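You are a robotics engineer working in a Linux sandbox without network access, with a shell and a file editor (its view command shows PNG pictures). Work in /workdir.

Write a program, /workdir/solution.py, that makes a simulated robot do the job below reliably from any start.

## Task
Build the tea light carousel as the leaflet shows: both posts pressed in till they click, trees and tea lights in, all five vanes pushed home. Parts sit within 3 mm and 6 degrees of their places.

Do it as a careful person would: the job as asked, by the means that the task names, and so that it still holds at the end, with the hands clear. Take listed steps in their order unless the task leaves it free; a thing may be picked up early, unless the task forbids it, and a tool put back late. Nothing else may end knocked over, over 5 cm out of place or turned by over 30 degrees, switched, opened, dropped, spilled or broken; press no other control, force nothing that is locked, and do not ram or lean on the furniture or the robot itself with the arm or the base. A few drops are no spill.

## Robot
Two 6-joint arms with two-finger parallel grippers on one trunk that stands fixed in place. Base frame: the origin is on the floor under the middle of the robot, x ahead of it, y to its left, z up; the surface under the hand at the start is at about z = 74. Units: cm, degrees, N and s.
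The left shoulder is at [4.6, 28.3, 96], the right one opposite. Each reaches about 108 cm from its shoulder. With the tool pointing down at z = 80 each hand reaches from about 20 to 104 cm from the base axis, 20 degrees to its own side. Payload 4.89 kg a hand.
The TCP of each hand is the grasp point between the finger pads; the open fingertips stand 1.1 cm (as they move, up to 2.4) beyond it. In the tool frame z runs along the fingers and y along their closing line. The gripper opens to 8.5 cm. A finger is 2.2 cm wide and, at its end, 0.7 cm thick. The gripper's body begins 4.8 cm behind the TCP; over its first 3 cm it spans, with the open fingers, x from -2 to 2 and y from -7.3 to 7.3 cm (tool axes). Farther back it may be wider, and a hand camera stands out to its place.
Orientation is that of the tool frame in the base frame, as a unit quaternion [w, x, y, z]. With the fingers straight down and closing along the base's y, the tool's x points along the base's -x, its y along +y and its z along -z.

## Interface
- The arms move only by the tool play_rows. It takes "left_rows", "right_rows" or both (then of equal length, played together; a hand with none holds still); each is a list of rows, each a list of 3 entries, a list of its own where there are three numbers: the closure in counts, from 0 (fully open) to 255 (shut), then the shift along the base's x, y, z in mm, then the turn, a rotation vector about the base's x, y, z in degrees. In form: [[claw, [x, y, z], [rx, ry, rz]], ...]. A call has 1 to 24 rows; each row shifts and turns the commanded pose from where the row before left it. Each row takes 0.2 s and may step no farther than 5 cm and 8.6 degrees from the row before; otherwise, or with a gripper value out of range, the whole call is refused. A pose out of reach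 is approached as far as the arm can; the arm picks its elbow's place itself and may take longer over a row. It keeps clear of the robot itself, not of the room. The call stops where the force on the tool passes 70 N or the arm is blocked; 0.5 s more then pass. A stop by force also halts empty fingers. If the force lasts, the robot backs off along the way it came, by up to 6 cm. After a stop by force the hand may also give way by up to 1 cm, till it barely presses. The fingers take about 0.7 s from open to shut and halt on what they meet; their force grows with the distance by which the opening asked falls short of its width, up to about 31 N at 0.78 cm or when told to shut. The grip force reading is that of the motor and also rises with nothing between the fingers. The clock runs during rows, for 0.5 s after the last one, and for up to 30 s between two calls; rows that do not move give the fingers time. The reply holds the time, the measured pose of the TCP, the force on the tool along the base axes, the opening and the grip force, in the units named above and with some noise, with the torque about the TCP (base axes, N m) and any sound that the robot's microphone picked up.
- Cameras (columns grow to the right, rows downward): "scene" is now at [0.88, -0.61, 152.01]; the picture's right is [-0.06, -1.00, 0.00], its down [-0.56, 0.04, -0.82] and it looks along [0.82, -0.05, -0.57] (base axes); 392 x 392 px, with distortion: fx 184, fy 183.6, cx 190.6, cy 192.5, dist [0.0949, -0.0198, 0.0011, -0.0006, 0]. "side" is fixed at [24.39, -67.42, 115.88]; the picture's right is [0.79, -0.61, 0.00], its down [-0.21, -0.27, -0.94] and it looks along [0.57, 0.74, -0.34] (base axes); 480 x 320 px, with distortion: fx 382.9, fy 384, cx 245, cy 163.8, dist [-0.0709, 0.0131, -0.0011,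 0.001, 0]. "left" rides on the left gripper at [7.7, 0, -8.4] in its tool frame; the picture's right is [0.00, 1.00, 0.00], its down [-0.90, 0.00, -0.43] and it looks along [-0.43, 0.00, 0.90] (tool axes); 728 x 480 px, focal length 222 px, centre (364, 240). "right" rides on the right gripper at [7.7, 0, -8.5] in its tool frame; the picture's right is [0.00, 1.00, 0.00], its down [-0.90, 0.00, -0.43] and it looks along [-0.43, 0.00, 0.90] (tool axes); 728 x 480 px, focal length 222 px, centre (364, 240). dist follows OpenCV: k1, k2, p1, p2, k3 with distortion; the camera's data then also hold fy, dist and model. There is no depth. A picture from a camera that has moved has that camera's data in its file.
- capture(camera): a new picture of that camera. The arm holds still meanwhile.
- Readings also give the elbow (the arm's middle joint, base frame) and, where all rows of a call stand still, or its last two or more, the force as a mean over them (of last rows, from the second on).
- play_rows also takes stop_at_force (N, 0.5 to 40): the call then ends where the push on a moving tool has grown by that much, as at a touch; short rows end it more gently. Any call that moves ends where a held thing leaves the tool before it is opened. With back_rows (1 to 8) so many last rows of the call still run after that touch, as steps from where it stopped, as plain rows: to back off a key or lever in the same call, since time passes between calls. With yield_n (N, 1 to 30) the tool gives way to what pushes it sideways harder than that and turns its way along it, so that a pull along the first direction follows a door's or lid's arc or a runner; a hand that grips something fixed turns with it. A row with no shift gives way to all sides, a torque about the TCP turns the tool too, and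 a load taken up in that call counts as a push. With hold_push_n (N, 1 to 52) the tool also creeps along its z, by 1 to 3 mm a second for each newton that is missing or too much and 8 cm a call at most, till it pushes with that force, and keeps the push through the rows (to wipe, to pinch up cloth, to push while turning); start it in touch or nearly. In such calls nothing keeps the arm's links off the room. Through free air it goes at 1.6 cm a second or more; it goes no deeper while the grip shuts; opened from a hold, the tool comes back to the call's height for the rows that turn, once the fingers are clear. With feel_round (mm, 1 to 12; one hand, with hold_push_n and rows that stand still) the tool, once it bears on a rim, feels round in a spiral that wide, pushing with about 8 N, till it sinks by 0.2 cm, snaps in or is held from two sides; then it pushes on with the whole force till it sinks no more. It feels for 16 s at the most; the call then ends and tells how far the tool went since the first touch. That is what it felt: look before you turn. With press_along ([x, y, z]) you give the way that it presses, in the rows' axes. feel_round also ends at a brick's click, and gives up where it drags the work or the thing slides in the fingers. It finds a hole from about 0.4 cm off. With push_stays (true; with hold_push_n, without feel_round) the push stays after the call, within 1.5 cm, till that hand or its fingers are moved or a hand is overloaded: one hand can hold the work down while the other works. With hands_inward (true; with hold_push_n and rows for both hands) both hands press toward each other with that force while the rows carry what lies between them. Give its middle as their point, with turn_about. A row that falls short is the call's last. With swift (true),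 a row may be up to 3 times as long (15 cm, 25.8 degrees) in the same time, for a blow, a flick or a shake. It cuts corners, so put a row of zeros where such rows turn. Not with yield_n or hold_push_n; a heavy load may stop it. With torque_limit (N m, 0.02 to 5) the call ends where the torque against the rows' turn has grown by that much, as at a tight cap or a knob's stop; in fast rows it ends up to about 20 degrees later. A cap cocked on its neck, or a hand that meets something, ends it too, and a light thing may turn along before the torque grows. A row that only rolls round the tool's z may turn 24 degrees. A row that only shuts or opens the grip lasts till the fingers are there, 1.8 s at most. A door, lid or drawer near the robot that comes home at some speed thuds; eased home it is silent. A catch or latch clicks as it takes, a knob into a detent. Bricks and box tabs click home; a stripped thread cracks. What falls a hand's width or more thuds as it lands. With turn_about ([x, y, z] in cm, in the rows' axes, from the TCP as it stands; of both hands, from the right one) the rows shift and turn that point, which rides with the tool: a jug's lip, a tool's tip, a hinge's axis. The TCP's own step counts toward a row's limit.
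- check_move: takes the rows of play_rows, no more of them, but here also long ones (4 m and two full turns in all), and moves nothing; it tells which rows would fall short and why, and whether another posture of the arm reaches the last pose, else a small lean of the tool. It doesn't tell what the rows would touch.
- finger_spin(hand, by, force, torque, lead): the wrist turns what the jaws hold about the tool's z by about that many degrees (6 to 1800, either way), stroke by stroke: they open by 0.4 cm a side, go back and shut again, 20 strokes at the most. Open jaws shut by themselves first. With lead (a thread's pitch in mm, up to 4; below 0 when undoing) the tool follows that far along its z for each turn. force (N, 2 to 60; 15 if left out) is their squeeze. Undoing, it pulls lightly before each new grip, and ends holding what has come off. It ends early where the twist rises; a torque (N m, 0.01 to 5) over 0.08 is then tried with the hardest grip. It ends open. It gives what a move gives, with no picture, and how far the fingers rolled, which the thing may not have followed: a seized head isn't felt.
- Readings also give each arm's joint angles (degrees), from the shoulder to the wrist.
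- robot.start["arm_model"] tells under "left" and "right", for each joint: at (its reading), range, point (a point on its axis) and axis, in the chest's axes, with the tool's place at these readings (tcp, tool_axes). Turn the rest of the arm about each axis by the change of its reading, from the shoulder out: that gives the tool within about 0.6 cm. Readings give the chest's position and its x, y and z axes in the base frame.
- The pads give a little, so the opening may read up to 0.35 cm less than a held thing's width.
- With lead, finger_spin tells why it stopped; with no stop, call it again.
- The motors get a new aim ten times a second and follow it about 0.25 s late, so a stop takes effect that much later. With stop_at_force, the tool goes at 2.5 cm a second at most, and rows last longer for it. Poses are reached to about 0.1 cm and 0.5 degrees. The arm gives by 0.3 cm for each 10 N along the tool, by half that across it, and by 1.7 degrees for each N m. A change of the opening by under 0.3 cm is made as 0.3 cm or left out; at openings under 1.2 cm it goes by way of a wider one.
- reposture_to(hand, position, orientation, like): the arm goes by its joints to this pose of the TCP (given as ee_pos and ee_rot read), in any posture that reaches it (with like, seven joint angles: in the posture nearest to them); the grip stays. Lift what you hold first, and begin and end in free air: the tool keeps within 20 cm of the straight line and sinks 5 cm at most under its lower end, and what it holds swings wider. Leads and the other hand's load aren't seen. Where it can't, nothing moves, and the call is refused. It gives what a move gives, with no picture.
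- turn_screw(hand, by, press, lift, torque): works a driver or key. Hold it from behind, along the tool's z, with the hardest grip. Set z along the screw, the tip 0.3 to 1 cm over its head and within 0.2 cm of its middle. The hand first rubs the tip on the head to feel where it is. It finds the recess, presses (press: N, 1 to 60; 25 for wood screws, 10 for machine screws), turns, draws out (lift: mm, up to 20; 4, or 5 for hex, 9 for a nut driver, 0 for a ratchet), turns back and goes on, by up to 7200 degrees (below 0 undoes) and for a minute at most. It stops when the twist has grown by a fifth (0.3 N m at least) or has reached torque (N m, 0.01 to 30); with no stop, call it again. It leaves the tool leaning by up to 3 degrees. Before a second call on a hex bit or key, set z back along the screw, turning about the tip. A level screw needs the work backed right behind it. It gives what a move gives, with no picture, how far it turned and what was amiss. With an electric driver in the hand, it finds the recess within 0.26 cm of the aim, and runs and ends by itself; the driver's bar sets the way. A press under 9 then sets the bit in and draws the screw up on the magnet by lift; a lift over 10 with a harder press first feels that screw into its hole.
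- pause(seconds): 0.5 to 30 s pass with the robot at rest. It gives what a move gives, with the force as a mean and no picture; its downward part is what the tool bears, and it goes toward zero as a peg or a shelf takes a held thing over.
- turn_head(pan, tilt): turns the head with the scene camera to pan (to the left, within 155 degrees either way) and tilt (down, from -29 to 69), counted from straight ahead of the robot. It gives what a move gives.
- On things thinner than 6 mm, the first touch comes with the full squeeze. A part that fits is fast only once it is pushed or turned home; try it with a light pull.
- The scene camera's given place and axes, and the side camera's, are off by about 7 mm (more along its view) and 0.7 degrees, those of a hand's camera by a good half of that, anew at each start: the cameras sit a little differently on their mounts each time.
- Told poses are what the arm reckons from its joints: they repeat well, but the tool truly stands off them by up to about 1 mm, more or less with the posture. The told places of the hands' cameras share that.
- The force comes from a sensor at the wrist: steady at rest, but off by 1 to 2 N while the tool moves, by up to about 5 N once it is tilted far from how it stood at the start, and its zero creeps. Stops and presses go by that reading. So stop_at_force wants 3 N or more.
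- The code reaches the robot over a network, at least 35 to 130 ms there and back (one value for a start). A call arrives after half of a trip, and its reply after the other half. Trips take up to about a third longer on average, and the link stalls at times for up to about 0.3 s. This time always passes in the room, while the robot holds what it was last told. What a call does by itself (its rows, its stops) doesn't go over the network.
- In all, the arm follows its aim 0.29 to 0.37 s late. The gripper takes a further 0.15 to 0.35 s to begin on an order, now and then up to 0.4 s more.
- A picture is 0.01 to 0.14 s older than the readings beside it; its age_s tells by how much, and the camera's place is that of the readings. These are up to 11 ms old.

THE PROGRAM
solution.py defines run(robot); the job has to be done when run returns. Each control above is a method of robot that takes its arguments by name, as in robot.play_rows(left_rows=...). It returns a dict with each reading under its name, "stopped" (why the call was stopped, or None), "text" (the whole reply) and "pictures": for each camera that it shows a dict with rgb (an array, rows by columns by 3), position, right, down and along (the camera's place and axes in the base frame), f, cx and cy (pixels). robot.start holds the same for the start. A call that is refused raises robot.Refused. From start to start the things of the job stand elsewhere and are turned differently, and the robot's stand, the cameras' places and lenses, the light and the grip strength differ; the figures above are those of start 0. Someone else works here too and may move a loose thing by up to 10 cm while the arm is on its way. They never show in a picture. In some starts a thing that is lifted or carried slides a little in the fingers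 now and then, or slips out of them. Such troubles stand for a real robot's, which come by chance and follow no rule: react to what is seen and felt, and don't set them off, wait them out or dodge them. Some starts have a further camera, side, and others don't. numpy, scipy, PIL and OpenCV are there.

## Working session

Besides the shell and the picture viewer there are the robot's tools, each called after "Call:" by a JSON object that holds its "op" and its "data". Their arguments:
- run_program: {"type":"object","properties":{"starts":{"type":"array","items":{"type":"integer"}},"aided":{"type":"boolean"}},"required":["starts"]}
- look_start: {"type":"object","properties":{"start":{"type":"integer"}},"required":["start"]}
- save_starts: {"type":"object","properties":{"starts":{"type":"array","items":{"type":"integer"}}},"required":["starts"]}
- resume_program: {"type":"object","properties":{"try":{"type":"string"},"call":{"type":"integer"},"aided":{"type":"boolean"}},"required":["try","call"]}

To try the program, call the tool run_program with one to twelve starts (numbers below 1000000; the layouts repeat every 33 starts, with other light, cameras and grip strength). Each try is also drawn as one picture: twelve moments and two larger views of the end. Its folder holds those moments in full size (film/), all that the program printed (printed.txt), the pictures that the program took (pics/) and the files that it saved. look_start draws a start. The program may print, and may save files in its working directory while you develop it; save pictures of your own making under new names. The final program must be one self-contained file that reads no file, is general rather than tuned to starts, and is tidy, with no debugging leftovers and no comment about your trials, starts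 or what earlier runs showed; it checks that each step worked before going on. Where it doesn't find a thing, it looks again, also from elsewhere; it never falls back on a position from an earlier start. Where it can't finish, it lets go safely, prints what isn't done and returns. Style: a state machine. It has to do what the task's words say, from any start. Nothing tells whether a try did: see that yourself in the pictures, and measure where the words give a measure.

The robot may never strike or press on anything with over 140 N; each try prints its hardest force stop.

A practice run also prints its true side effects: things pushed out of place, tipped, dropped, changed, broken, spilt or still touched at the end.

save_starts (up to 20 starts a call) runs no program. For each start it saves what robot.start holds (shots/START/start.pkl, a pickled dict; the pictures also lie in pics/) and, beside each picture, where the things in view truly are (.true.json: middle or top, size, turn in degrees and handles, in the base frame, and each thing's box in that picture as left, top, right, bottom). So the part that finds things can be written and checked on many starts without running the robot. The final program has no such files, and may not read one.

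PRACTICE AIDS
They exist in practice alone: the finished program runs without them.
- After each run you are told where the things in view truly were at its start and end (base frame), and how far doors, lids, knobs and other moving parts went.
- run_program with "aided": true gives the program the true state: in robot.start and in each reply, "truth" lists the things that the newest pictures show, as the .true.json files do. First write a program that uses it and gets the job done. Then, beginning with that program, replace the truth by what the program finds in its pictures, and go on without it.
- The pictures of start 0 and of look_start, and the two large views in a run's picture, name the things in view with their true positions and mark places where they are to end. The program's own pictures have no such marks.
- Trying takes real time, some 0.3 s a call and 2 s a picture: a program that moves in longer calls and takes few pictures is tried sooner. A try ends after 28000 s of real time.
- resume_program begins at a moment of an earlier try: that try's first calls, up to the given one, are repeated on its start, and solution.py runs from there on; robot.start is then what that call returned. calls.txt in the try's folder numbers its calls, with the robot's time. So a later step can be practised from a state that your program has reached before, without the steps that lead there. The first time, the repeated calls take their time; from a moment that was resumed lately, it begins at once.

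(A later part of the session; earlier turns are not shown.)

```bash
cd /workdir/src; sed -n 330,840p h_job.py
```

```text
            self.use(arm)
            arm.set_fingers(FULL_WIDTH)
            R, views = tool_turn(-10 * arm.side, 15), []
            for x, y in SURVEY_SPOTS:
                pose = frame(R, carry(self.room.board.pose, (x + dx, (y + dy) * arm.side, height)) - R @ MOUNT[:3, 3])
                views += arm.picture_from([shifted(pose, (-back, 0, up)) for back in (0, 4, 9, 15) for up in (0, 4, 8)])
            arm.eye.balance(views)
            self.views += views
        return State.IDENTIFY

    def identify(self):
        room, views = self.room, self.views
        votes = room.votes_round_board(views, 19.0, 46.0)
        if not self.calibrated:
            room.map_clutter(views)
            self.base.part = Thing("base", self.spot_base(votes))
            room.parts = [self.base.part]
            for kind in ("tree", "post"):
                room.identify(kind, 2, votes, views)
            return State.CALIBRATE
        self.follow_base(votes)
        for part in self.loose():
            self.forget(part)
            if room.settle(part, nearest(views, part.middle)) > CERTAIN and room.could_hold(part):
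                room.parts.append(part)
        missing = []
        for kind in SEARCH_ORDER:
            count = sum(seat.kind == kind and not seat.part for seat in self.seats) - len(self.loose(kind))
            if count and kind == "spindle":
                for view in views:
                    view.overlook(room.board, [part for part in room.parts if part.kind in ("bridge", "vane")])
                votes = room.votes_round_board(views, 19.0, 46.0)
            if count and len(room.identify(kind, count, votes, views)) < count:
                missing.append(kind)
        for seat in self.seats:
            if not seat.part and seat.bearer.part and seat.kind != "post":
                seat.part = next((part for part in self.loose(seat.kind) if seat.holds(part.pose)), None)
                seat.home = bool(seat.part)
        if missing and self.setbacks < 2:
            raise Setback("not found: " + ", ".join(missing))
        return State.CHOOSE

    def spot_base(self, votes):
        """The base's rough pose: the one among the places of its colours that shows the most of its edges."""
        fits = [fit(SHAPES["base"], pose, nearest(self.views, pose[:3, 3]), leeway(0.7, 0.03, 4.0), WIDE)
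                for pose in islice(votes.search("base"), 3)]
        pose, support = max(fits, key=lambda result: result[1], default=(None, 0.0))
        if support < 0.15:
            raise Setback("the base was not found")
        return frame(pose[:3, :3], (*pose[:2, 3], self.room.mat + BASE_RISE))

    def follow_base(self, votes):
        """Makes sure where the base is, also if it has been moved."""
        before = self.base.part.pose
        if self.locate(self.base, nearest(self.views, before[:3, 3])):
            return
        for pose in islice(votes.search("base"), 5):
            turned = wrap(heading(pose[:3, 0]) - heading(before[:3, 0]), 180)
            self.base.move(frame(turn([0, 0, turned]) @ before[:3, :3], (*pose[:2, 3], before[2, 3])))
            if self.locate(self.base, nearest(self.views, pose[:3, 3])):
                return
        self.base.move(before)
        raise Setback("the base was not found")

    def calibrate(self):
        base, heights = self.base.part, []
        for arm in sorted(self.arms, key=lambda arm: arm is not self.arm):
            self.use(arm)
            views = arm.look(carry(base.pose, [UP / 2]), 18.0, count=5, skip=[base], slant=30.0, rolling=True)
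            arm.eye.mount = MOUNT.copy()
            if len(views) < 4 or fit_mount(arm.eye, [base], views) < RECOGNISED:
                arm.eye.mount = MOUNT.copy()
                raise Setback("the base did not show as it should")
            heights.append(base.pose[2, 3])
        self.room.table = np.mean(heights) - BASE_RISE - MAT_RISE
        self.room.find_board(self.views)
        self.room.map_clutter(self.views)
        self.room.parts = [base]
        self.calibrated = self.base.home = True
        return State.IDENTIFY

    # ----------------------------------------------------------------------- planning

    def choose(self):
        seats = [seat for seat in self.seats if not seat.home]
        if not seats:
            return State.INSPECT
        seat, proud = seats[0], [seat for seat in seats if seat.part]
        if seat.kind == "vane":
            handiest = min(seats, key=lambda seat: abs(wrap(seat.bearing - HANDY_BEARING)))
            seat = max(proud, key=lambda seat: seat.standout, default=handiest)
        if self.setbacks >= MAX_SETBACKS or seat.pushes >= MAX_PUSHES:
            return State.FINISH
        if seat.part:
            self.seat = seat
            seat.pushes += 1
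            if seat.pushes % 4 and cheapest(self.pushes_on(seat)):
                return State.PUSH_HOME
            self.plan = cheapest(Plan(arm, seat.part, seat) for arm in self.arms)
        else:
            self.plan = self.plan_for([seat] if seat.kind == "vane" else [other for other in seats if other.kind == seat.kind])
        if not self.plan and seat.kind == "vane" and abs(wrap(SLOT_BEARING - seat.bearing)) > 20:
            self.plan = self.plan_to_turn(seat)
        if not self.plan:
            self.part = next((part for part in self.loose(seat.kind) if not self.can_grip(part)), None)
            if not self.part:
                raise Setback(f"there is no way to fit a {seat.kind}")
            self.use(min(self.arms, key=lambda arm: np.linalg.norm(arm.kinematics.shoulder - self.part.middle)))
            return State.FIND
        self.use(self.plan.arm)
        self.part, self.seat, self.misses = self.plan.part, self.plan.seat, 0
        return State.AIM if self.seat.bearer else State.FIND

    def plan_for(self, seats):
        """Pairs the loose parts with some like seats and gives a plan for the hardest pair that has one."""
        parts = self.loose(seats[0].kind)
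        if not parts:
            raise Setback(f"no {seats[0].kind} was found")
        plans = [[cheapest(Plan(arm, part, seat) for arm in self.arms) for seat in seats] for part in parts]
        costs = np.array([[plan.cost if plan else 1e3 for plan in row] for row in plans])
        for i, j in sorted(zip(*linear_sum_assignment(costs)), key=lambda pair: -costs[pair]):
            plan = plans[i][j] or self.plan_a_detour(parts[i], seats)
            if plan:
                return plan
        return None

    def plan_a_detour(self, part, seats):
        """A plan that puts a part down where it can be gripped in a way that suits one of the seats."""
        if all(np.isinf(delivery_strain(arm, part, HOLDS[part.kind].poses, seat)).all() for arm in self.arms for seat in seats):
            return None
        pose = part.pose
        for place in resting_places(self.room, part):
            first = cheapest(Plan(arm, part, place) for arm in self.arms)
            if first:
                part.pose = place.goal
                second = cheapest(Plan(arm, part, seat) for arm in self.arms for seat in seats)
                part.pose = pose
                if second:
                    return first
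        return None

    def plan_to_turn(self, wanted):
        """A plan to grip the fitted vane that can bring the wanted slot farthest toward the arm."""
        sense = np.sign(wrap(SLOT_BEARING - wanted.bearing))
        fitted = sorted((seat for seat in wanted.bearer.borne if seat.part), key=lambda seat: sense * wrap(seat.bearing - HANDY_BEARING))
        return next(filter(None, (cheapest([Plan(self.arms[1], seat.part, seat)]) for seat in fitted)), None)

    # ----------------------------------------------------------------------- fitting one part

    def aim(self):
        seat, self.views = self.seat, []
        if self.measure_seat():
            return State.PICK if seat.part else State.FIND
        if seat.kind != "vane":
            raise Setback(f"the {seat.bearer.kind} is not where it was")
        self.setbacks += 1
        return State.GAUGE

    def find(self):
        part = self.part
        expected = Thing(part.kind, part.pose)
        for farther in (0.0, 4.0):
            self.views = self.look_at(part, farther)
            support = self.room.settle(part, self.views)
            if support > 0.58 and self.room.could_hold(part):
                return State.PICK if self.plan else State.SHOVE
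            if support < 0.35:
                break
        self.forget(part)
        self.room.phantoms.append(expected)
        raise Setback(f"the {part.kind} is not where it was")

    def shove(self):
        part, rest = self.part, self.part.pose
        self.setbacks += 1
        if self.can_grip(part):
            return State.CHOOSE
        for spot, way in shoves(self.room, part):
            pushes = [Push(arm, part, spot, way) for arm in self.arms]
            part.pose = shifted(rest, way)
            helps = cheapest(pushes) and self.can_grip(part)
            part.pose = rest
            if helps:
                start, arm = self.get_ready(pushes).tool, self.arm
                arm.feel(shifted(start, way), 0.3, 10.0)
                back = shifted(arm.pose, -0.7 * unit(way))
                part.pose = shifted(rest, (back - start)[:3, 3])
                arm.arrive(line(arm.aim, back, 0.4) + line(back, shifted(back, APPROACH * UP), 1.0))
                self.room.settle(part, self.look_at(part, 3.0))
                return State.CHOOSE
        raise Setback(f"the {part.kind} cannot be gripped where it lies")

    def pick(self):
        arm, part, seat, hold = self.arm, self.part, self.seat, HOLDS[self.part.kind]
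        plan = cheapest([Plan(arm, part, seat)])
        if not plan:
            self.setbacks += 1
            return State.CHOOSE
        part.pose = plan.pose
        arm.set_fingers(hold.width + SLACK)
        if not arm.travel(backed(part.pose @ plan.grasp, APPROACH)):
            raise Setback(f"there is no clear way to the {part.kind}")
        view, others = arm.picture(), self.room.others(part)
        if fit(part.shape, part.pose, [view], leeway(0.1, 1.0), FINE, others)[1] < 0.35:
            if not seat.part:
                self.forget(part)
            raise Setback(f"the {part.kind} is no longer there")
        part.pose = fit(part.shape, part.pose, self.views + [view], leeway(0.1, 1.0), FINE, others)[0]
        grasp = part.pose @ plan.grasp
        if not self.reach_round(grasp):
            self.room.bumps.append(grasp)
            self.let_go()
            raise Setback(f"the fingers met something on their way to the {part.kind}")
        arm.grip(hold.closed)
        if not hold.least < arm.width < hold.width + 0.35:
            self.let_go()
            raise Setback(f"the fingers did not close on the {part.kind} as they should")
        arm.held = part
        arm.in_hand = arm.as_gripped = shifted(inverse(plan.grasp), carry(inverse(arm.pose), grasp[:3, 3]) * [1, 0, 1])
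        if seat.part:
            self.spin = np.eye(4)
            return State.TURN_HUB
        near_seat = seat.bearer and np.linalg.norm(part.middle - carry(seat.goal, part.centre)) < 2.5
        way = (seat.depth + HOVER) * seat.way_out if near_seat else 2.5 * UP
        arm.slide(shifted(arm.aim, way), 0.5)
        self.weigh_up_grip(arm.picture())
        return State.TRANSPORT

    def transport(self):
        arm, seat = self.arm, self.seat
        spins = HOLDS[seat.kind].spins
        spins = spins[::len(spins) // seat.symmetry]
        grasps = spins @ inverse(arm.in_hand)
        rolls = arm.kinematics.solve(seat.goal @ grasps)[0][:, 5] - arm.kinematics.solve(arm.aim)[0][5]
        costs = delivery_strain(arm, self.part, grasps, seat, give=0.25) + np.abs(rolls) / 200
        for index in np.argsort(costs)[:min(4, np.isfinite(costs).sum())]:
            self.spin = spins[index]
            if arm.travel(self.tool_at(seat.depth + HOVER + 1.5)):
                return State.ALIGN
        raise Setback(f"there is no clear way for the {seat.kind}")

    def align(self):
        arm, seat = self.arm, self.seat
        arm.slide(self.tool_at(seat.depth + HOVER), 0.5)
        view = arm.picture()
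        self.weigh_up_grip(view)
        if seat.bearer and seat.kind != "hub":
            shift = 0.1 if self.misses and seat.kind != "vane" else 0.03
            seat.bearer.move(self.aimed)
            parts = [seat.bearer.part] if seat.kind == "vane" else seat.bearer.body()
            if self.refit(seat.bearer, parts, [view], leeway((shift, shift, 0.008), 0.15, 0.5), sigmas=WIDE[2:]) < 0.3:
                raise Setback(f"the {seat.bearer.kind} is not where it was")
        if seat.bearer is not self.hub:
            return State.INSERT
        return State.DART if all(slot.part or slot is seat for slot in self.hub.borne) else State.FIND_SLOT

    def insert(self):
        arm, seat = self.arm, self.seat
        closing = self.tool_at(0)[:3, 1]
        nudges = (PEG_NUDGES + arm.bias) @ [np.cross(closing, seat.way_out), closing]
        if seat.kind == "tree" and seat.bearer:    # the hole moves outward as the turntable tips under the push
            nudges += 0.07 * yawed(seat.bearing)[:3, 0]
        gaps = (seat.depth + HOVER, seat.depth + LEAD_IN, -1.2)
        hover, lead_in, beyond = (shifted(self.tool_at(gap), nudges[self.misses]) for gap in gaps)
        arm.clicked = False
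        if arm.arrive(line(arm.aim, hover, 0.5) + line(hover, lead_in, 0.4), touch=4.0):
            if seat.kind in DELICATE:
                arm.probe(beyond, 0.1, arm.force)
            else:
                arm.feel(beyond, 0.15, 4.0)
        short, before = self.shortfall(), np.inf
        allowed = SHORTFALLS.get(seat.kind, 0.3) + kept_off(seat.kind, inverse(arm.in_hand)) / 2
        while allowed < short < before - 0.1 and seat.kind not in ("tree", *DELICATE):    # it may only have grazed the rim
            arm.feel(beyond, 0.15, 9.0 if short < seat.depth - 0.25 else 4.0)
            short, before = self.shortfall(), short
        if not seat.bearer:
            return State.RELEASE
        if short < allowed:
            arm.bias += 0.7 * PEG_NUDGES[self.misses]
            return State.PRESS if seat.kind == "post" else State.RELEASE
        if short > seat.depth + 0.35:    # the part is farther from the camera than it seemed to be
            sight = (self.part.pose - arm.pose @ arm.eye.mount)[:3, 3]
            arm.as_gripped = inverse(arm.pose) @ shifted(self.part.pose, sight * (seat.depth - short) / (sight @ seat.way_out))
        arm.slide(shifted(arm.aim, (max(seat.depth - short, 0) + HOVER) * seat.way_out), 0.4)
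        self.misses += 1
        if self.misses == len(nudges):
            raise Setback(f"the {seat.kind} does not go in")
        return State.ALIGN

    def press(self):
        arm = self.arm
        for pose in line(arm.aim, shifted(arm.aim, -1.8 * self.seat.way_out), 0.2):
            if not arm.clicked:
                arm.play([pose], still=2)
        return State.RELEASE

    def find_slot(self):
        arm, seat = self.arm, self.seat
        height, aside, bottom = TAB_SWEEPS[self.misses]
        rise = HUB_RADIUS * max(np.radians(HUB_LEAN) - seat.way_out[2], 0) * (bottom < 0)    # of the slot, as the hub leans from the push
        if not self.present_tab((height + rise) * UP + aside * np.cross(UP, seat.way_out)):
            return State.WITHDRAW
        rim = None
        for _ in range(MAX_STEPS):
            depth, (push, across) = seat.depth - self.shortfall(), self.load_on_tab()
            if depth > (0.62 if rim is None else min(rim + 0.17, 0.83)) or across @ UP > 2.2:
                return State.EASE_IN
            if push > LIGHT_PUSH:
                rim, height = depth, height - 0.06
                if height < bottom:
                    break
                self.step_tab(-0.04 * (push > 1.8), -0.06 * UP)
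                continue
            if rim is None and depth < 0.05:    # still in free air, so the arm's own error can be trimmed
                arm.aim = blend(arm.aim, arm.pose, 0.5)
            self.step_tab(TAB_STEP)
        return State.WITHDRAW

    def dart(self):
        arm, seat, leaning = self.arm, self.seat, self.hub.part.pose
        if not self.present_tab(DART_AIMS[self.misses] * seat.goal[:3, 2]):
            return State.WITHDRAW
        start, poses = arm.aim, []
        for depth, share in DART_PATH:    # the vanes on the low side of a leaning hub creep out as long as it is touched
            self.hub.move(leaning)
            self.level_hub(share)
            poses.append(self.tool_at(seat.depth - depth))
        arm.play(poses, still=2)
        if self.load_on_tab()[0] < LIGHT_PUSH:
            return State.EASE_IN
        arm.play(line(arm.aim, start, 0.2))
        self.hub.move(leaning)
        return State.WITHDRAW

    def ease_in(self):
        binds = 0
        for _ in range(MAX_STEPS):
            short, (push, across) = self.shortfall(), self.load_on_tab()
            if short < -1.0:    # the tab has passed the hub by
                break
            if push < LIGHT_PUSH:
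                self.step_tab(TAB_STEP)
                continue
            if binds == MAX_BINDS or (short < 0.3 and np.linalg.norm(across) < 1.2):
                return State.TURN_HUB if short < 0.3 else State.WITHDRAW
            binds += 1
            give = min(0.06 * np.linalg.norm(across), 0.12)
            if give < 0.05:
                self.level_hub(0.35)
            self.step_tab(-0.04 * (push > 1.8), give * unit(across))
        return State.WITHDRAW

    def withdraw(self):
        arm, seat = self.arm, self.seat
        clear = shifted(arm.aim, max(seat.depth + LEAD_IN - self.shortfall(), 0) * seat.way_out)
        arm.arrive(line(arm.aim, clear, 0.08) + line(clear, shifted(clear, (HOVER - LEAD_IN) * seat.way_out), 0.3))
        self.misses += 1
        if self.misses == len(TAB_SWEEPS):
            raise Setback("the vane does not go in")
        return State.AIM_ANEW

    def aim_anew(self):
        self.hub.move(self.aimed)
        if not self.measure_seat():
            raise Setback("the hub is not where it was")
        return State.TRANSPORT

    def turn_hub(self):
        arm, seat, hub = self.arm, self.seat, self.hub
        seat.part, seat.home, self.part.pose = self.part, True, seat.goal
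        self.level_hub()
        turns = np.arange(-99, 100, 3)
        hubs = np.array([hub.part.pose @ yawed(angle) for angle in turns])
        tools = hubs @ seat.place @ inverse(arm.in_hand)
        steps = np.array([backed(tools, by) for by in (0, APPROACH)])
        blocked = turns[np.isinf(strain(arm, steps, HOLDS["vane"].width + SLACK, hub.load())) & (turns != 0)]
        limits = blocked[blocked < 0].max(initial=-102) + 3, blocked[blocked > 0].min(initial=102) - 3
        wishes = [wrap(SLOT_BEARING - slot.bearing) for slot in hub.borne if not slot.home]
        wishes = wishes or [wrap(bearing - seat.bearing) for bearing in LAST_BEARINGS]
        angle = np.clip(min(wishes, key=lambda wish: abs(wish - np.clip(wish, *limits))), *limits)
        poses = line(arm.aim, self.tool_at(0), 0.2, 1.5)
        for pose in line(hub.part.pose, hub.part.pose @ yawed(angle), 1.0, 3.0):
            hub.move(pose)
            poses.append(self.tool_at(0))
        arm.play(poses, still=2)
        arm.probe(self.tool_at(-0.9), 0.12, arm.force)
        arm.play(line(arm.aim, shifted(arm.pose, 0.33 * seat.way_out), 0.1))
        return State.RELEASE

    def release(self):
        self.let_go()
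        if not self.seat.bearer:
            self.setbacks += 1
            return State.CHOOSE
        return State.CHECK

    def check(self):
        seat = self.seat
        seat.part, self.part.pose = self.part, seat.rest
        seat.home = seat.kind == "post" and self.arm.clicked
        if not seat.home and not self.verify(seat):
            raise Setback(f"the {seat.kind} is not in its place")
        if seat.kind == "post" and not self.arm.clicked and not seat.pushes:
            return State.PRESS_ON_TOP
        fitted = len(self.base.load())
        self.setbacks = 0 if fitted > self.record else self.setbacks + 1
        self.record = max(self.record, fitted)
        jolted = seat.kind == "vane" and self.misses and not all(slot.part for slot in self.hub.borne)
        return State.GAUGE if jolted else State.CHOOSE

    def press_on_top(self):
        start, arm = self.get_ready(self.pushes_on(self.seat)).tool, self.arm
        arm.clicked = False
        for force in (20.0, 30.0, 40.0):
            if not arm.clicked:
                arm.feel(shifted(start, -6.0 * UP), 0.25, force)
        arm.slide(start)
        if not arm.clicked:
            print("the post took a full push without a click")
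        self.seat.pushes += 1
        return State.CHECK

    def push_home(self):
        seat, balls = self.seat, gripper_balls(0)
        start = self.get_ready(self.pushes_on(seat)).tool
        arm, goal = self.arm, shifted(start, -4.6 * seat.way_out)
        poses = line(arm.aim, goal, 0.1)
        gaps = np.array([seat.part.clearance(carry(pose, balls[:, :3]), balls[:, 3]).min() for pose in poses])
        arm.slide(poses[np.argmax(gaps < 0.4)], 0.4)
        rest, limit = arm.force, LIGHT_PUSH + 0.3 * min(seat.pushes - 1, 3)
        arm.probe(goal, 0.08, rest)
        rise = seat.goal[:3, :3] @ (0, 0.6, 0.4)    # a sagging vane jams in its slot till its tip is raised
        arm.play(line(arm.aim, shifted(arm.aim, rise + 0.04 * seat.way_out), 0.12), still=2)
        arm.probe(shifted(goal, rise), 0.08, rest, limit)
        arm.play(line(arm.aim, shifted(arm.aim, 0.7 * seat.way_out), 0.08))
        arm.arrive(line(arm.aim, start, 0.5) + line(start, shifted(start, APPROACH * UP), 1.0))
        return State.GAUGE

    def gauge(self):
        fitted = len(self.base.load())
        self.gauge_vanes()
        if len(self.base.load()) < fitted:
            raise Setback("a fitted part has come off")
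        return State.FINISH if all(seat.home for seat in self.seats) else State.CHOOSE

    # ----------------------------------------------------------------------- the end, and setbacks

    def inspect(self):
        views = self.arm.look(carry(self.base.part.pose, circle(4.0, 2.5, 4)), 24.0, skip=[self.base.part], slant=55.0)
        if not self.locate(self.base, views):
            return State.SURVEY
        for seat in self.seats:
            if seat.part and seat.kind == "turntable":
                self.locate(seat, views)
            elif seat.part and seat.kind in ("tree", "light") and not self.sits_home(seat, views)[0]:
                self.verify(seat)
        if self.hub.part:
            self.gauge_vanes()
        if not all(seat.part for seat in self.seats):
            return State.SURVEY
        return State.FINISH if all(seat.home for seat in self.seats) else State.CHOOSE

    def recover(self):
        arm = self.arm
        if arm.cornered and arm.edge_out() and arm.held:
            return State.TRANSPORT
        if not self.calibrated:
            return State.FIND_BOARD if self.setbacks < MAX_SETBACKS else State.FINISH
        if arm.held and self.seat.part is arm.held:
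            return State.RELEASE
        if arm.held:
            grasps = HOLDS[self.part.kind].spins @ inverse(arm.in_hand)
            places = [place for place in resting_places(self.room, self.part)
                      if np.isfinite(delivery_strain(arm, self.part, grasps, place)).any()]
            if not places:
                return State.FINISH
            self.seat, self.misses = places[(self.setbacks - 1) % len(places)], 0
            return State.TRANSPORT
        if self.setbacks >= MAX_SETBACKS:
            return State.FINISH
        return State.INSPECT if self.seats[2].part and self.setbacks == 1 else State.SURVEY

    def after_drop(self):
        part, seat = self.part, self.seat
        part.pose = self.arm.pose @ self.arm.in_hand
        self.let_go()
        if seat.bearer and seat.misfit(part.pose)[0] < seat.depth + HOVER + 0.5:
            return State.CHECK
        self.forget(part)
        return State.RECOVER

    def finish(self):
        undone = [seat.kind for seat in self.seats[1:] if not seat.home]
        print("not fitted: " + ", ".join(undone) if undone else "the carousel is built")
        arm = self.arm
        if arm.held:
            middle = carry(arm.aim @ arm.in_hand, arm.held.centre)
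            for spot in roomy_spots(self.room, arm.held):
                if arm.travel(shifted(arm.aim, spot + 12 * UP - middle)):
                    break
            arm.feel(shifted(arm.aim, -25 * UP), 0.3, 4.0)
            self.let_go()
        arm.park()
        return State.DONE


def run(robot):
    Job(robot).run()
```

```bash
cd /workdir/src; cat g_plan.py; cat z_debug.py
```

```text
# --------------------------------------------------------------------------- grasps and seats

SLACK = 1.1                # how much wider than the part the fingers open
APPROACH = 4.0             # the last stretch to a part, along the fingers
HOVER = 1.0                # how far before its seat a part is lined up
CUP_SQUEEZE = 0.38         # a tea light's thin cup gets only this much, for about 8 N
VANE_GRIP = 5.9            # from the end of the tab
SIDE_PLAY = {"light": 0.2, "hub": 0.4, "vane": 0.3}


def from_above(pitch, low):
    """A grip on an upright part with the pads' lowest corner at height low, just before the axis."""
    before = np.interp(pitch, [0, 20, 45], [PAD_HALF, 0.4, 0.3])
    return from_aside(pitch, low, 2 * PAD_HALF * np.cos(np.radians(pitch)) - before, abs(pitch - 25) / 40)


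def from_aside(pitch, low, beyond, cost):
    """A grip with the pads' lowest corner at height low and their other corner that far beyond the axis."""
    c, s = np.cos(np.radians(pitch)), np.sin(np.radians(pitch))
    return pitch, (beyond - PAD_HALF * c, 0, low + PAD_HALF * s), cost


def by_edges(pitch, depth, cost):
    """A grip on a vane's straight edges with the pads' lowest corner that far below its middle plane."""
    return pitch, (VANE_GRIP, 0, PAD_HALF * abs(np.sin(np.radians(pitch))) - depth), cost


class Hold:
    """The grips that suit a kind of part, as tool poses (grip, side, 4, 4) in its frame.

    A grip is given as the tool's pitch, the place of the fingertips and a cost.
    """

    def __init__(self, kind, width, sides, grips):
        self.width, self.spins = width, np.array([yawed(360 / sides * side) for side in range(sides)])
        self.closed = width - CUP_SQUEEZE if kind == "light" else 0.0
        self.least = max(width - 0.55, self.closed + 0.1)
        balls = gripper_balls(width + SLACK)
        poses, costs = [], []
        for pitch, tip, cost in grips:
            for roll in (0, 180):
                R = tool_turn(0, pitch, roll)
                pose = frame(R, np.array(tip) - fingertip(width) * R[:, 2])
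                if np.min(SHAPES[kind].distance(carry(pose, balls[:, :3])) - balls[:, 3]) > 0.2:
                    poses.append(pose)
                    costs.append(cost + roll / 180 * (5.0 if kind == "vane" else 0.7))
        self.poses, self.costs = self.spins @ np.array(poses)[:, None], np.array(costs)[:, None]


HOLDS = {kind: Hold(kind, *rest) for kind, *rest in [
    ("turntable", 2.15, 30, [from_above(pitch, DISC + 0.25) for pitch in (0, 15, 30, 45)]),
    ("tree", 2.2, 30, [from_above(pitch, TREE_PEG + 0.18) for pitch in (0, 15, 30, 45)]
     + [from_aside(pitch, low, beyond, 1.5 + 6 * (0.95 - beyond))
        for pitch, low in ((54, 0.42), (60, 0.46), (66, 0.5)) for beyond in (0.71, 0.79, 0.87, 0.95)]
     + [from_aside(pitch, 0.1, beyond, 3 * (0.75 - beyond)) for pitch in (75, 87, 99, 111) for beyond in (0.45, 0.75)]),
    ("light", 3.8, 30, [from_above(pitch, 0.7) for pitch in (0, 15, 30, 45)]),
    ("post", 1.4, 30, [from_aside(pitch, low, beyond, abs(pitch - 45) / 30 + 1.5 * (1.5 - beyond))
                       for pitch in (30, 45, 60, 75, 90) for low in (6.5, 9.0) for beyond in (1.5, 0.65)]),
    ("bridge", 2.6, 2, [from_above(pitch, 0.15) for pitch in (0, 10, 20, 30, 40)]),
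    ("spindle", 1.0, 30, [from_aside(pitch, 11.2, beyond, abs(pitch - 55) / 30 + 1.5 * (1.4 - beyond))
                          for pitch in (30, 42, 55, 68, 85) for beyond in (1.4, 0.44)]),
    ("hub", 5.2, 30, [from_above(pitch, 0.3) for pitch in (0, 15, 30, 45)]),
    ("vane", 3.6, 1, [by_edges(pitch, 0.55 + abs(pitch) / 150, abs(pitch - 6) / 12) for pitch in (-12, 0, 6, 12, 18, 24)]
     + [by_edges(0, 0.3, 2.0), by_edges(0, 0.12, 4.0)])]}


def kept_off(kind, grasps):
    """By how much the fingertips, landing on the turntable, keep a tree from going all the way in."""
    tips = grasps[..., 2, 3] + fingertip(HOLDS[kind].width) * grasps[..., 2, 2] - PAD_HALF * np.abs(grasps[..., 2, 0])
    return np.maximum(TREE_PEG - tips, 0) * (kind == "tree")


def backed(tool, by):
    """Tool poses drawn back along the fingers."""
    return tool @ frame(None, (0, 0, -by))


def approach(tools):
    """The series of poses on the last stretch to some tool poses."""
    return np.array([backed(tools, by) for by in (0, APPROACH / 2, APPROACH)])


def strain(arm, tools, width, skip, give=0.0):
    """How tight the worst of a series (step, ..., 4, 4) of tool poses is in reach and room; infinite where it fails."""
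    cost = np.full(tools.shape[1:-2], np.inf)
    within = arm.kinematics.solve(tools)[1].min(0) > 0.3 - give
    if within.any():
        _, reach, gaps = arm.judge(tools[:, within], width, skip)
        tight = 3 * np.exp(-reach / 2) + np.exp(-gaps / 0.4).sum(0)
        cost[within] = np.where(gaps.min(0) > -0.05 - give, tight, np.inf).max(0)
    return cost


def delivery_strain(arm, part, grasps, seat, give=0.0):
    """The strain of taking a part to its seat with these grasps, letting go and drawing back."""
    width, short = HOLDS[part.kind].width, kept_off(part.kind, grasps) * (seat.depth > 0)
    grasps = shifted(grasps, (short + 0.1 * (short > 0))[..., None] * UP)
    tools = np.array([stop @ grasps for stop in seat.stops()])
    cost = np.maximum(strain(arm, tools, width, [part], give), strain(arm, approach(tools[-1]), width + SLACK, [part], give))
    return np.where(short < 0.4 + give / 2, cost, np.inf)


class Plan:
    """The best grasp by which an arm can take a part to a seat or, without one, just hold it."""

    def __init__(self, arm, part, seat=None):
        self.arm, self.part, self.seat, self.cost = arm, part, seat, np.inf
        hold = HOLDS[part.kind]
        ends = [part.pose] + [part.pose @ END_FOR_END] * (part.kind == "spindle" and part.tilt > 45)
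        takings = [hold.costs + arm.room.bump_cost(tools) + strain(arm, approach(tools), hold.width + SLACK, [part])
                   for tools in (pose @ hold.poses for pose in ends)]
        if np.isinf(takings).all():
            return
        delivery = delivery_strain(arm, part, hold.poses, seat) if seat else np.zeros(hold.poses.shape[:2])
        last_roll = arm.kinematics.solve((seat.goal if seat else part.pose) @ hold.poses)[0][..., 5]
        for pose, taking in zip(ends, takings):
            first_roll = arm.kinematics.solve(pose @ hold.poses)[0][..., 5]
            for spin in range(0, len(hold.spins), len(hold.spins) // seat.symmetry) if seat else [0]:
                costs = taking + np.roll(delivery, -spin, 1) + np.abs(first_roll - np.roll(last_roll, -spin, 1)) / 200
                if costs.min() < self.cost:
                    self.cost, self.pose = costs.min(), pose
                    self.grasp = hold.poses[np.unravel_index(costs.argmin(), costs.shape)]


def cheapest(plans):
    """The best of some plans, or None if none of them works."""
    best = min(plans, key=lambda plan: plan.cost, default=None)
    return best if best and np.isfinite(best.cost) else None


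class Push:
    """The best pose from which an arm's shut fingertips, starting at a spot, can push a part the given way.

    A vane jams in its slot unless it is pushed along its middle, so it is met with one edge of the fingers.
    A part that slides along the ground is met with their lowest corners.
    """

    TURNS = np.array([tool_turn(yaw, pitch, roll) for pitch in (0, 10, 20, 30, 45, 60)
                      for yaw in range(-90, 91, 30) for roll in range(-80, 100, 20)])
    CORNERS = gripper_balls(0)[:8, :3][np.abs(gripper_balls(0)[:8, 1]) > 0]

    def __init__(self, arm, part, spot, way, by_edge=False):
        self.arm, self.part, self.way = arm, part, way
        ways = unit(way) @ self.TURNS
        costs = 6 * np.abs(np.arccos(ways[:, 2]) - np.arccos(-UP @ unit(way)))
        costs += np.interp(self.TURNS[:, 2, 2], [-1, -0.86, -0.5], [0, 0.14, 3])
        contacts = np.tile(fingertip(0) * UP, (len(ways), 1))
        if by_edge:
            contacts = self.CORNERS[np.argmax(ways @ self.CORNERS.T, 1)] - 1.1 * UP
            costs += np.abs(np.degrees(np.arctan2(np.abs(ways[:, 1]), np.abs(ways[:, 0]))) - 35) ** 2 / 150
        elif not way[2]:
            heights = self.TURNS[:, 2] @ self.CORNERS.T
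            lowest = heights < heights.min(1, keepdims=True) + 0.05
            contacts = lowest @ self.CORNERS / lowest.sum(1, keepdims=True)
            costs += 8 * np.abs(ways[:, 0] * ways[:, 1])
        tools = np.array([frame(R, spot - R @ contact) for R, contact in zip(self.TURNS, contacts)])
        costs += np.maximum(strain(arm, np.array([tools, shifted(tools, APPROACH * UP)]), 0.0, []),
                            strain(arm, shifted(tools, way)[None], 0.0, [part]))
        costs += np.abs(arm.kinematics.solve(tools)[0][:, 5] - arm.kinematics.solve(arm.aim)[0][5]) / 200
        self.cost, self.tool = costs.min(), tools[costs.argmin()]


def shoves(room, part):
    """Where the shut fingertips can start, and their way from there, to slide a part to more room; the best first."""
    centres, radii = carry(part.pose, part.shape.balls[:, :3]), part.shape.balls[:, 3]
    ways = np.array(circle(3.0, 0, 12) + circle(6.0, 0, 12))
    askew = np.abs(ways[:, 0] * ways[:, 1]) / np.sum(ways ** 2, 1)
    ways = carry(yawed(heading(part.pose[:3, part.half.argmax()])), ways)
    gaps = room.gaps(centres + np.linspace(0, 1, 9)[:, None, None, None] * ways[:, None], radii, [part])
    before, after = (np.abs(carry(inverse(room.board.pose), part.middle + by)[..., :2]) for by in (0, ways))
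    free = np.all(gaps > np.minimum(gaps[:, :1], 0) - 0.15, (0, 1)) & np.all(after <= np.maximum(before, MAT_HALF - 2), 1)
    gains = np.minimum((room.elbow_room(centres + ways[:, None], part) - radii).min(1), FAR) - 4 * askew
    height = np.min(centres[:, 2] - radii) + min(0.4, 0.7 * part.half.min())
    for way in ways[free][np.argsort(-gains[free])]:
        along, across = np.array([unit(way), np.cross(UP, unit(way))]) @ (centres - part.middle).T
        spot = part.middle + (np.min((along - radii)[np.abs(across) < radii + PAD_HALF]) - 1.6) * unit(way)
        yield np.array([*spot[:2], height]), way + 0.7 * unit(way)


class Seat:
    """The place of one part in the frame of the part that bears it, and how deep it goes in there.

    A part in a tight seat is fitted to the pictures as one with its bearer.
    """

    def __init__(self, kind, bearer, place, depth, symmetry=30, tight=False):
        self.kind, self.bearer, self.place, self.depth = kind, bearer, place, depth
        self.symmetry, self.tight = symmetry, tight
        self.part, self.home, self.pushes = None, False, 0
        self.borne = []
        if bearer:
            bearer.borne.append(self)

    @property
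    def goal(self):
        return self.bearer.part.pose @ self.place

    @property
    def rest(self):
        """The pose of the part once it is let go."""
        return self.goal @ VANE_SAG if self.kind == "vane" else self.goal

    @property
    def way_out(self):
        return self.goal[:3, 0 if self.kind == "vane" else 2]

    @property
    def bearing(self):
        """The heading at which the seat lies from its bearer's axis."""
        return heading((self.goal - self.bearer.part.pose)[:3, 3])

    @property
    def standout(self):
        """How far the part stands out of the seat."""
        return self.way_out @ (self.part.pose - self.goal)[:3, 3]

    def drawn(self, by):
        return shifted(self.goal, by * self.way_out)

    def stops(self):
        return [self.drawn(by) for by in (self.depth + HOVER + 1.5, self.depth, 0)]

    def load(self):
        """The part in this seat with all that it bears."""
        return [self.part] + [part for seat in self.borne if seat.part for part in seat.load()]

    def body(self):
        return [self.part] + [seat.part for seat in self.borne if seat.part and seat.tight]

    def vacate(self):
        self.part, self.home, self.pushes = None, False, 0
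        for seat in self.borne:
            seat.vacate()

    def move(self, pose):
        change = pose @ inverse(self.part.pose)
        for part in self.load():
            part.pose = change @ part.pose

    def misfit(self, pose):
        """By how many cm and degrees a part at this pose is off the seat."""
        middle = Thing(self.kind, pose).centre
        off = carry(pose, middle) - carry(self.rest, middle)
        along = off @ self.way_out
        across = np.linalg.norm(off - along * self.way_out) - SIDE_PLAY.get(self.kind, 0.1)
        return max(abs(along), across), angle_between(pose[:3, 2], self.rest[:3, 2])

    def holds(self, pose):
        distance, angle = self.misfit(pose)
        return distance < 0.28 and angle < 7.0


class RestingPlace:
    """A free spot on the mat where a part can be put down, to be taken up again in a better way."""

    depth, way_out, bearer, part = 0.0, UP, None, None

    def __init__(self, part, spot, yaw):
        lying = part.kind in ("post", "spindle") or (part.kind == "tree" and part.tilt > 45)
        R = turn([0, 0, yaw]) @ turn([0, LYING_TILT[part.kind] if lying else 0, 0])
        balls = part.shape.balls
        height = {"vane": 0.75, "post": 1.5, "spindle": 1.5}.get(part.kind, -np.min(balls[:, :3] @ R[2] - balls[:, 3]))
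        self.goal = frame(R, spot - R @ part.centre * [1, 1, 0] + height * UP)
        self.kind, self.symmetry = part.kind, len(HOLDS[part.kind].spins)

    def drawn(self, by):
        return shifted(self.goal, by * UP)

    def stops(self):
        return [self.drawn(by) for by in (HOVER + 1.5, 0.1)]


def roomy_spots(room, part):
    """A few spots on the mat that have room for a part, nearest the robot's middle first."""
    grid = lattice(*(np.arange(3 - half, half - 2.9, 2.0) for half in MAT_HALF), [0.0])
    spots = carry(room.board.pose, grid)
    spare = room.elbow_room(spots + 0.5 * UP, part) - np.linalg.norm(part.half)
    score = np.where(spare > 0.8, np.minimum(spare, 5.0) - np.linalg.norm(spots[:, :2], axis=1) / 10, -np.inf)
    for _ in range(5):
        if np.isfinite(score.max()):
            spot = spots[score.argmax()]
            score[np.linalg.norm(spots - spot, axis=1) < 7] = -np.inf
            yield spot


def resting_places(room, part):
    yaws = (180, 150, 210, 120, 240) if part.kind in LYING_TILT else (0,) if part.kind == "vane" else (90,)
    return (RestingPlace(part, spot, yaw) for spot in roomy_spots(room, part) for yaw in yaws)


def leaflet():
    """The seats in the leaflet's order, from the base up."""
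    base = Seat("base", None, None, 0)
    turntable = Seat("turntable", base, yawed(90, BEARING_TOP * UP), PIN, symmetry=2)
    trees = [Seat("tree", turntable, frame(None, (x, 0, DISC - TREE_PEG)), TREE_PEG, tight=True) for x in (-TREE_SPAN, TREE_SPAN)]
    lights = [Seat("light", base, frame(None, (x, 0, CUP_FLOOR)), CUP_RIM) for x in (-CUP_SPAN, CUP_SPAN)]
    posts = [Seat("post", base, frame(None, (0, y, -POST_PEG)), POST_PEG, tight=True) for y in (-POST_SPAN, POST_SPAN)]
    bridge_height = POST_SHOULDER - POST_PEG
    bridge = Seat("bridge", base, yawed(90, bridge_height * UP), POST_PEG, symmetry=2, tight=True)
    spindle = Seat("spindle", base, frame(None, SPINDLE_FOOT * UP), bridge_height + BRIDGE_THICKNESS - SPINDLE_FOOT)
    hub = Seat("hub", spindle, frame(None, (SPINDLE_LENGTH - HUB_BORE) * UP), HUB_BORE)
    vanes = [Seat("vane", hub, slot_frame(i) @ frame(None, (-SLOT_DEPTH, 0, 0)), SLOT_DEPTH, symmetry=1, tight=True) for i in range(5)]
    return [base, turntable, *trees, *lights, *posts, bridge, spindle, hub, *vanes]


# ---- development wrapper
import pickle, time, os, traceback
np.set_printoptions(suppress=True, linewidth=200, precision=2)
RESUME = None
STOP = 8
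LOG = open('log.txt', 'w'); DBG = dict(n=0, truth=[], views=[], fits=[], t0=time.time(), sim=0)
def note(*a): print(*a, file=LOG, flush=True)
class Spy:
    def __init__(s, r): s.r = r; s.Refused = r.Refused; s.start = r.start
    def play_rows(s, **k):
        o = s.r.play_rows(**k); DBG['n'] += 1; DBG['sim'] = o['time']; h = 'left' if 'left_rows' in k else 'right'
        ex = [l for l in o['text'].split('\n') if not l.startswith(('time', 'left', 'right', 'chest', 'head'))]
        if o['stopped'] or ex or DBG.get('v'): note('    #%d' % DBG['n'], h[0], len(k[h + '_rows']), o[h + '_ee_pos'], o.get(h + '_mean force', o[h + '_force']), 'w', o[h + '_width'], (o['stopped'] or '')[:60], ' | '.join(ex)[:100] if not o['stopped'] else '')
        return o
    def capture(s, **k):
        o = s.r.capture(**k); DBG['n'] += 1; DBG['truth'] = o.get('truth') or []; return o
_pic = Arm.picture
def _picture(s):
    v = _pic(s); v.n = DBG['n']; v.hand = s.hand; cv2.imwrite('v%03d.png' % v.n, v.rgb[:, :, ::-1].astype(np.uint8)); return v
Arm.picture = _picture
_play = Arm.play
def _p(s, poses, still=0, touch=None):
    poses = list(poses); q0 = s.kinematics.solve(s.aim)[0]; r = _play(s, poses, still, touch)
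    if poses and r and not touch and DBG['state'] not in ('PRESS',):
        d, a = apart(poses[-1], s.pose)
        if d > 0.3 or a > 1.5:
            q, m = s.kinematics.solve(np.array(poses)); note('    #%d OFF %.2f %.1f' % (DBG['n'], d, a), len(poses), 'from', q0.round(), 'want', poses[-1][:3, 3], q[-1].round(), 'm%.1f' % m.min(), 'got', s.pose[:3, 3], s.kinematics.solve(s.pose)[0].round(), s.reading[s.hand + '_joint angles'], [l for l in s.reading['text'].split('\n') if 'allow' in l or 'short' in l])
    return r
Arm.play = _p
def true_of(kind, p):
    c = [t for t in DBG['truth'] if kind in t['name'].split()[-1]]
    if not c: return ''
    t = min(c, key=lambda t: np.linalg.norm(p - t['centre'])); return 'true %s t%s y%s' % (np.array(t['centre']), t.get('tilt'), t.get('yaw'))
def plain(sh): return [(m.kind, m.pose.copy()) for m in sh.members] if isinstance(sh, Group) else [(next(k for k in SHAPES if SHAPES[k] is sh), np.eye(4))]
_fit = fit; _settle = settle; _best = best_fit; depth = [0]
def rec(tag, sh, guess, views, others, res, prior=None):
    if depth[0] or not views: return
    m = plain(sh); th = Thing(m[0][0], res[0] @ m[0][1]); g = Thing(m[0][0], guess @ m[0][1])
    DBG['fits'].append(dict(tag=tag, state=DBG['state'], members=m, guess=guess, prior=prior, pose=res[0], support=res[1], others=[(o.kind, o.pose.copy()) for o in others], views=[(v.n, v.hand, v.tool, v.eye.mount.copy(), v.width, v.f, v.centre, v.eye.cast) for v in views], truth=DBG['truth']))
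    note('   f%d %s %s%s v%s s%.2f %s t%.1f y%.0f d%s r%.1f' % (len(DBG['fits']) - 1, tag, th.kind, '+%d' % (len(m) - 1) if len(m) > 1 else '', [v.n for v in views], res[1], th.middle, th.tilt, heading(th.pose[:3, 0]), th.middle - g.middle, apart(th.pose, g.pose)[1]), true_of(th.kind, th.middle))
def nested(f, *a):
    depth[0] += 1
    try: return f(*a)
    finally: depth[0] -= 1
def fit(sh, guess, views, prior, sigmas=FINE, others=(), start=None):
    r = nested(_fit, sh, guess, views, prior, sigmas, others, start)
    if start is None: rec('fit', sh, guess, views, others, r, prior)
    return r
_weigh = Job.weigh_up_grip
def _w(s, v):
    a = s.arm.in_hand; _weigh(s, v); d = apart(a @ frame(None, s.part.centre), s.arm.in_hand @ frame(None, s.part.centre))
    if d[0] > 0.2 or d[1] > 3: note('   SLIP %.2f %.1f' % d, s.part.middle, 't%.1f' % s.part.tilt, true_of(s.part.kind, s.part.middle))
Job.weigh_up_grip = _w
_step = Job.step_tab
def _s(s, inward, across=0 * UP):
    v = DBG['v']; DBG['v'] = False; _step(s, inward, across); DBG['v'] = v
    p, a = s.load_on_tab(); w = s.seat.way_out; side = np.cross(UP, w); up = np.cross(w, side)
    tab = (s.arm.pose @ DBG['in0'] - DBG['goal0'])[:3, 3]
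    note('    T#%d d%.2f z%.2f s%.2f F(%.1f %.1f %.1f)' % (DBG['n'], s.seat.depth - s.shortfall(), tab @ up, tab @ side, p, a @ side, a @ up))
Job.step_tab = _s
def best_fit(sh, guesses, views, prior, sigmas, others):
    r = nested(_best, sh, guesses, views, prior, sigmas, others); rec('best', sh, min(guesses, key=lambda g: apart(g, r[0])[1]), views, others, r, prior); return r
def settle(kind, rough, views, others):
    r = nested(_settle, kind, rough, views, others)
    if DBG['state'] != 'IDENTIFY' or r[1] > 0.4: rec('settle', SHAPES[kind], rough, views, others, r)
    return r
def snapshot(j):
    P = j.room.parts; r = j.room
    return dict(room=(r.table, r.table_edge, r.board.pose, r.clutter_corner), parts=[(p.kind, p.pose.copy()) for p in P], seats=[(P.index(s.part) if s.part in P else None, s.home) for s in j.seats], arms=[(a.eye.mount, a.eye.cast, a.claw, a.aim) for a in j.arms], arm=j.arms.index(j.arm))
def restore(j, folder, call):
    D = pickle.load(open('/workdir/runs/%s/dbg.pkl' % folder, 'rb')); d = D['snaps'][call]; r = j.room
    r.table, r.table_edge, b, r.clutter_corner = d['room']; r.board = Thing('board', b); r.clutter = D['clutter'].astype(np.float32); r.parts = [Thing(k, frame(Rotation.from_matrix(T[:3, :3]).as_matrix(), T[:3, 3])) for k, T in d['parts']]
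    for s, (i, h) in zip(j.seats, d['seats']): s.part = None if i is None else r.parts[i]; s.home = h
    for a, x in zip(j.arms, d['arms']): a.eye.mount, a.eye.cast, a.claw, a.aim = x
    j.record = len(j.base.load())
    j.arm = j.arms[d['arm']]; j.calibrated = True; DBG['n'] = call
def run(robot):
    spy = Spy(robot); state = State.FIND_BOARD; snaps = {}
    resumed = robot.start.get('time', 9) > 1
    if resumed:
        spy.start = dict(pickle.load(open('/workdir/runs/%s/dbg.pkl' % RESUME[0], 'rb'))['start'], **robot.start); spy.start.update({k: v for k, v in robot.pause(seconds=0.5).items()})
    j = Job(spy)
    if resumed: restore(j, *RESUME); DBG['n'] += 1; state = State.CHOOSE
    try:
        while state is not State.DONE:
            DBG['state'] = state.name; DBG['v'] = state.name in ('INSERT', 'FIND_SLOT', 'DART', 'EASE_IN', 'WITHDRAW', 'PRESS', 'TURN_HUB', 'PRESS_ON_TOP', 'PUSH_HOME')
            if state is State.CHOOSE: snaps[DBG['n']] = snapshot(j)
            note('#%d %s sim%.0f real%.0f' % (DBG['n'], state.name, DBG['sim'], time.time() - DBG['t0']))
            if state in (State.FIND_SLOT, State.DART): DBG['in0'], DBG['goal0'] = j.arm.in_hand.copy(), j.seat.goal
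            n = j.setbacks; last = state; state = j.step(state)
            if j.setbacks > n: note('  !!! SETBACK in', last.name, j.setbacks)
            if last is State.CHOOSE and j.plan: note('   plan', j.arm.hand, j.part.kind, j.part.middle, '->', j.seat.goal[:3, 3], 'cost %.1f pitch %.0f' % (j.plan.cost, angle_between(j.plan.grasp[:3, 2], -UP)))
            if last is State.ALIGN and state in (State.INSERT, State.FIND_SLOT, State.DART): note('   target', j.tool_at(j.seat.depth)[:3, 3], 'way', j.seat.way_out)
            if last in (State.INSERT, State.WITHDRAW) and state in (State.ALIGN, State.AIM_ANEW): note('  !!! MISS', j.part.kind); print('miss', j.part.kind, end='; ')
            if j.setbacks > STOP or time.time() - DBG['t0'] > 6000: print('too long'); break
    except Exception:
        print(traceback.format_exc()[-700:]); note(traceback.format_exc())
    print('calls %d sim %.0f real %.0f' % (DBG['n'], DBG['sim'], time.time() - DBG['t0']))
    pickle.dump(dict(snaps=snaps, fits=DBG['fits'], clutter=j.room.clutter.astype(np.float16), start={k: v for k, v in spy.start.items() if k != 'pictures'}), open('dbg.pkl', 'wb'))
```

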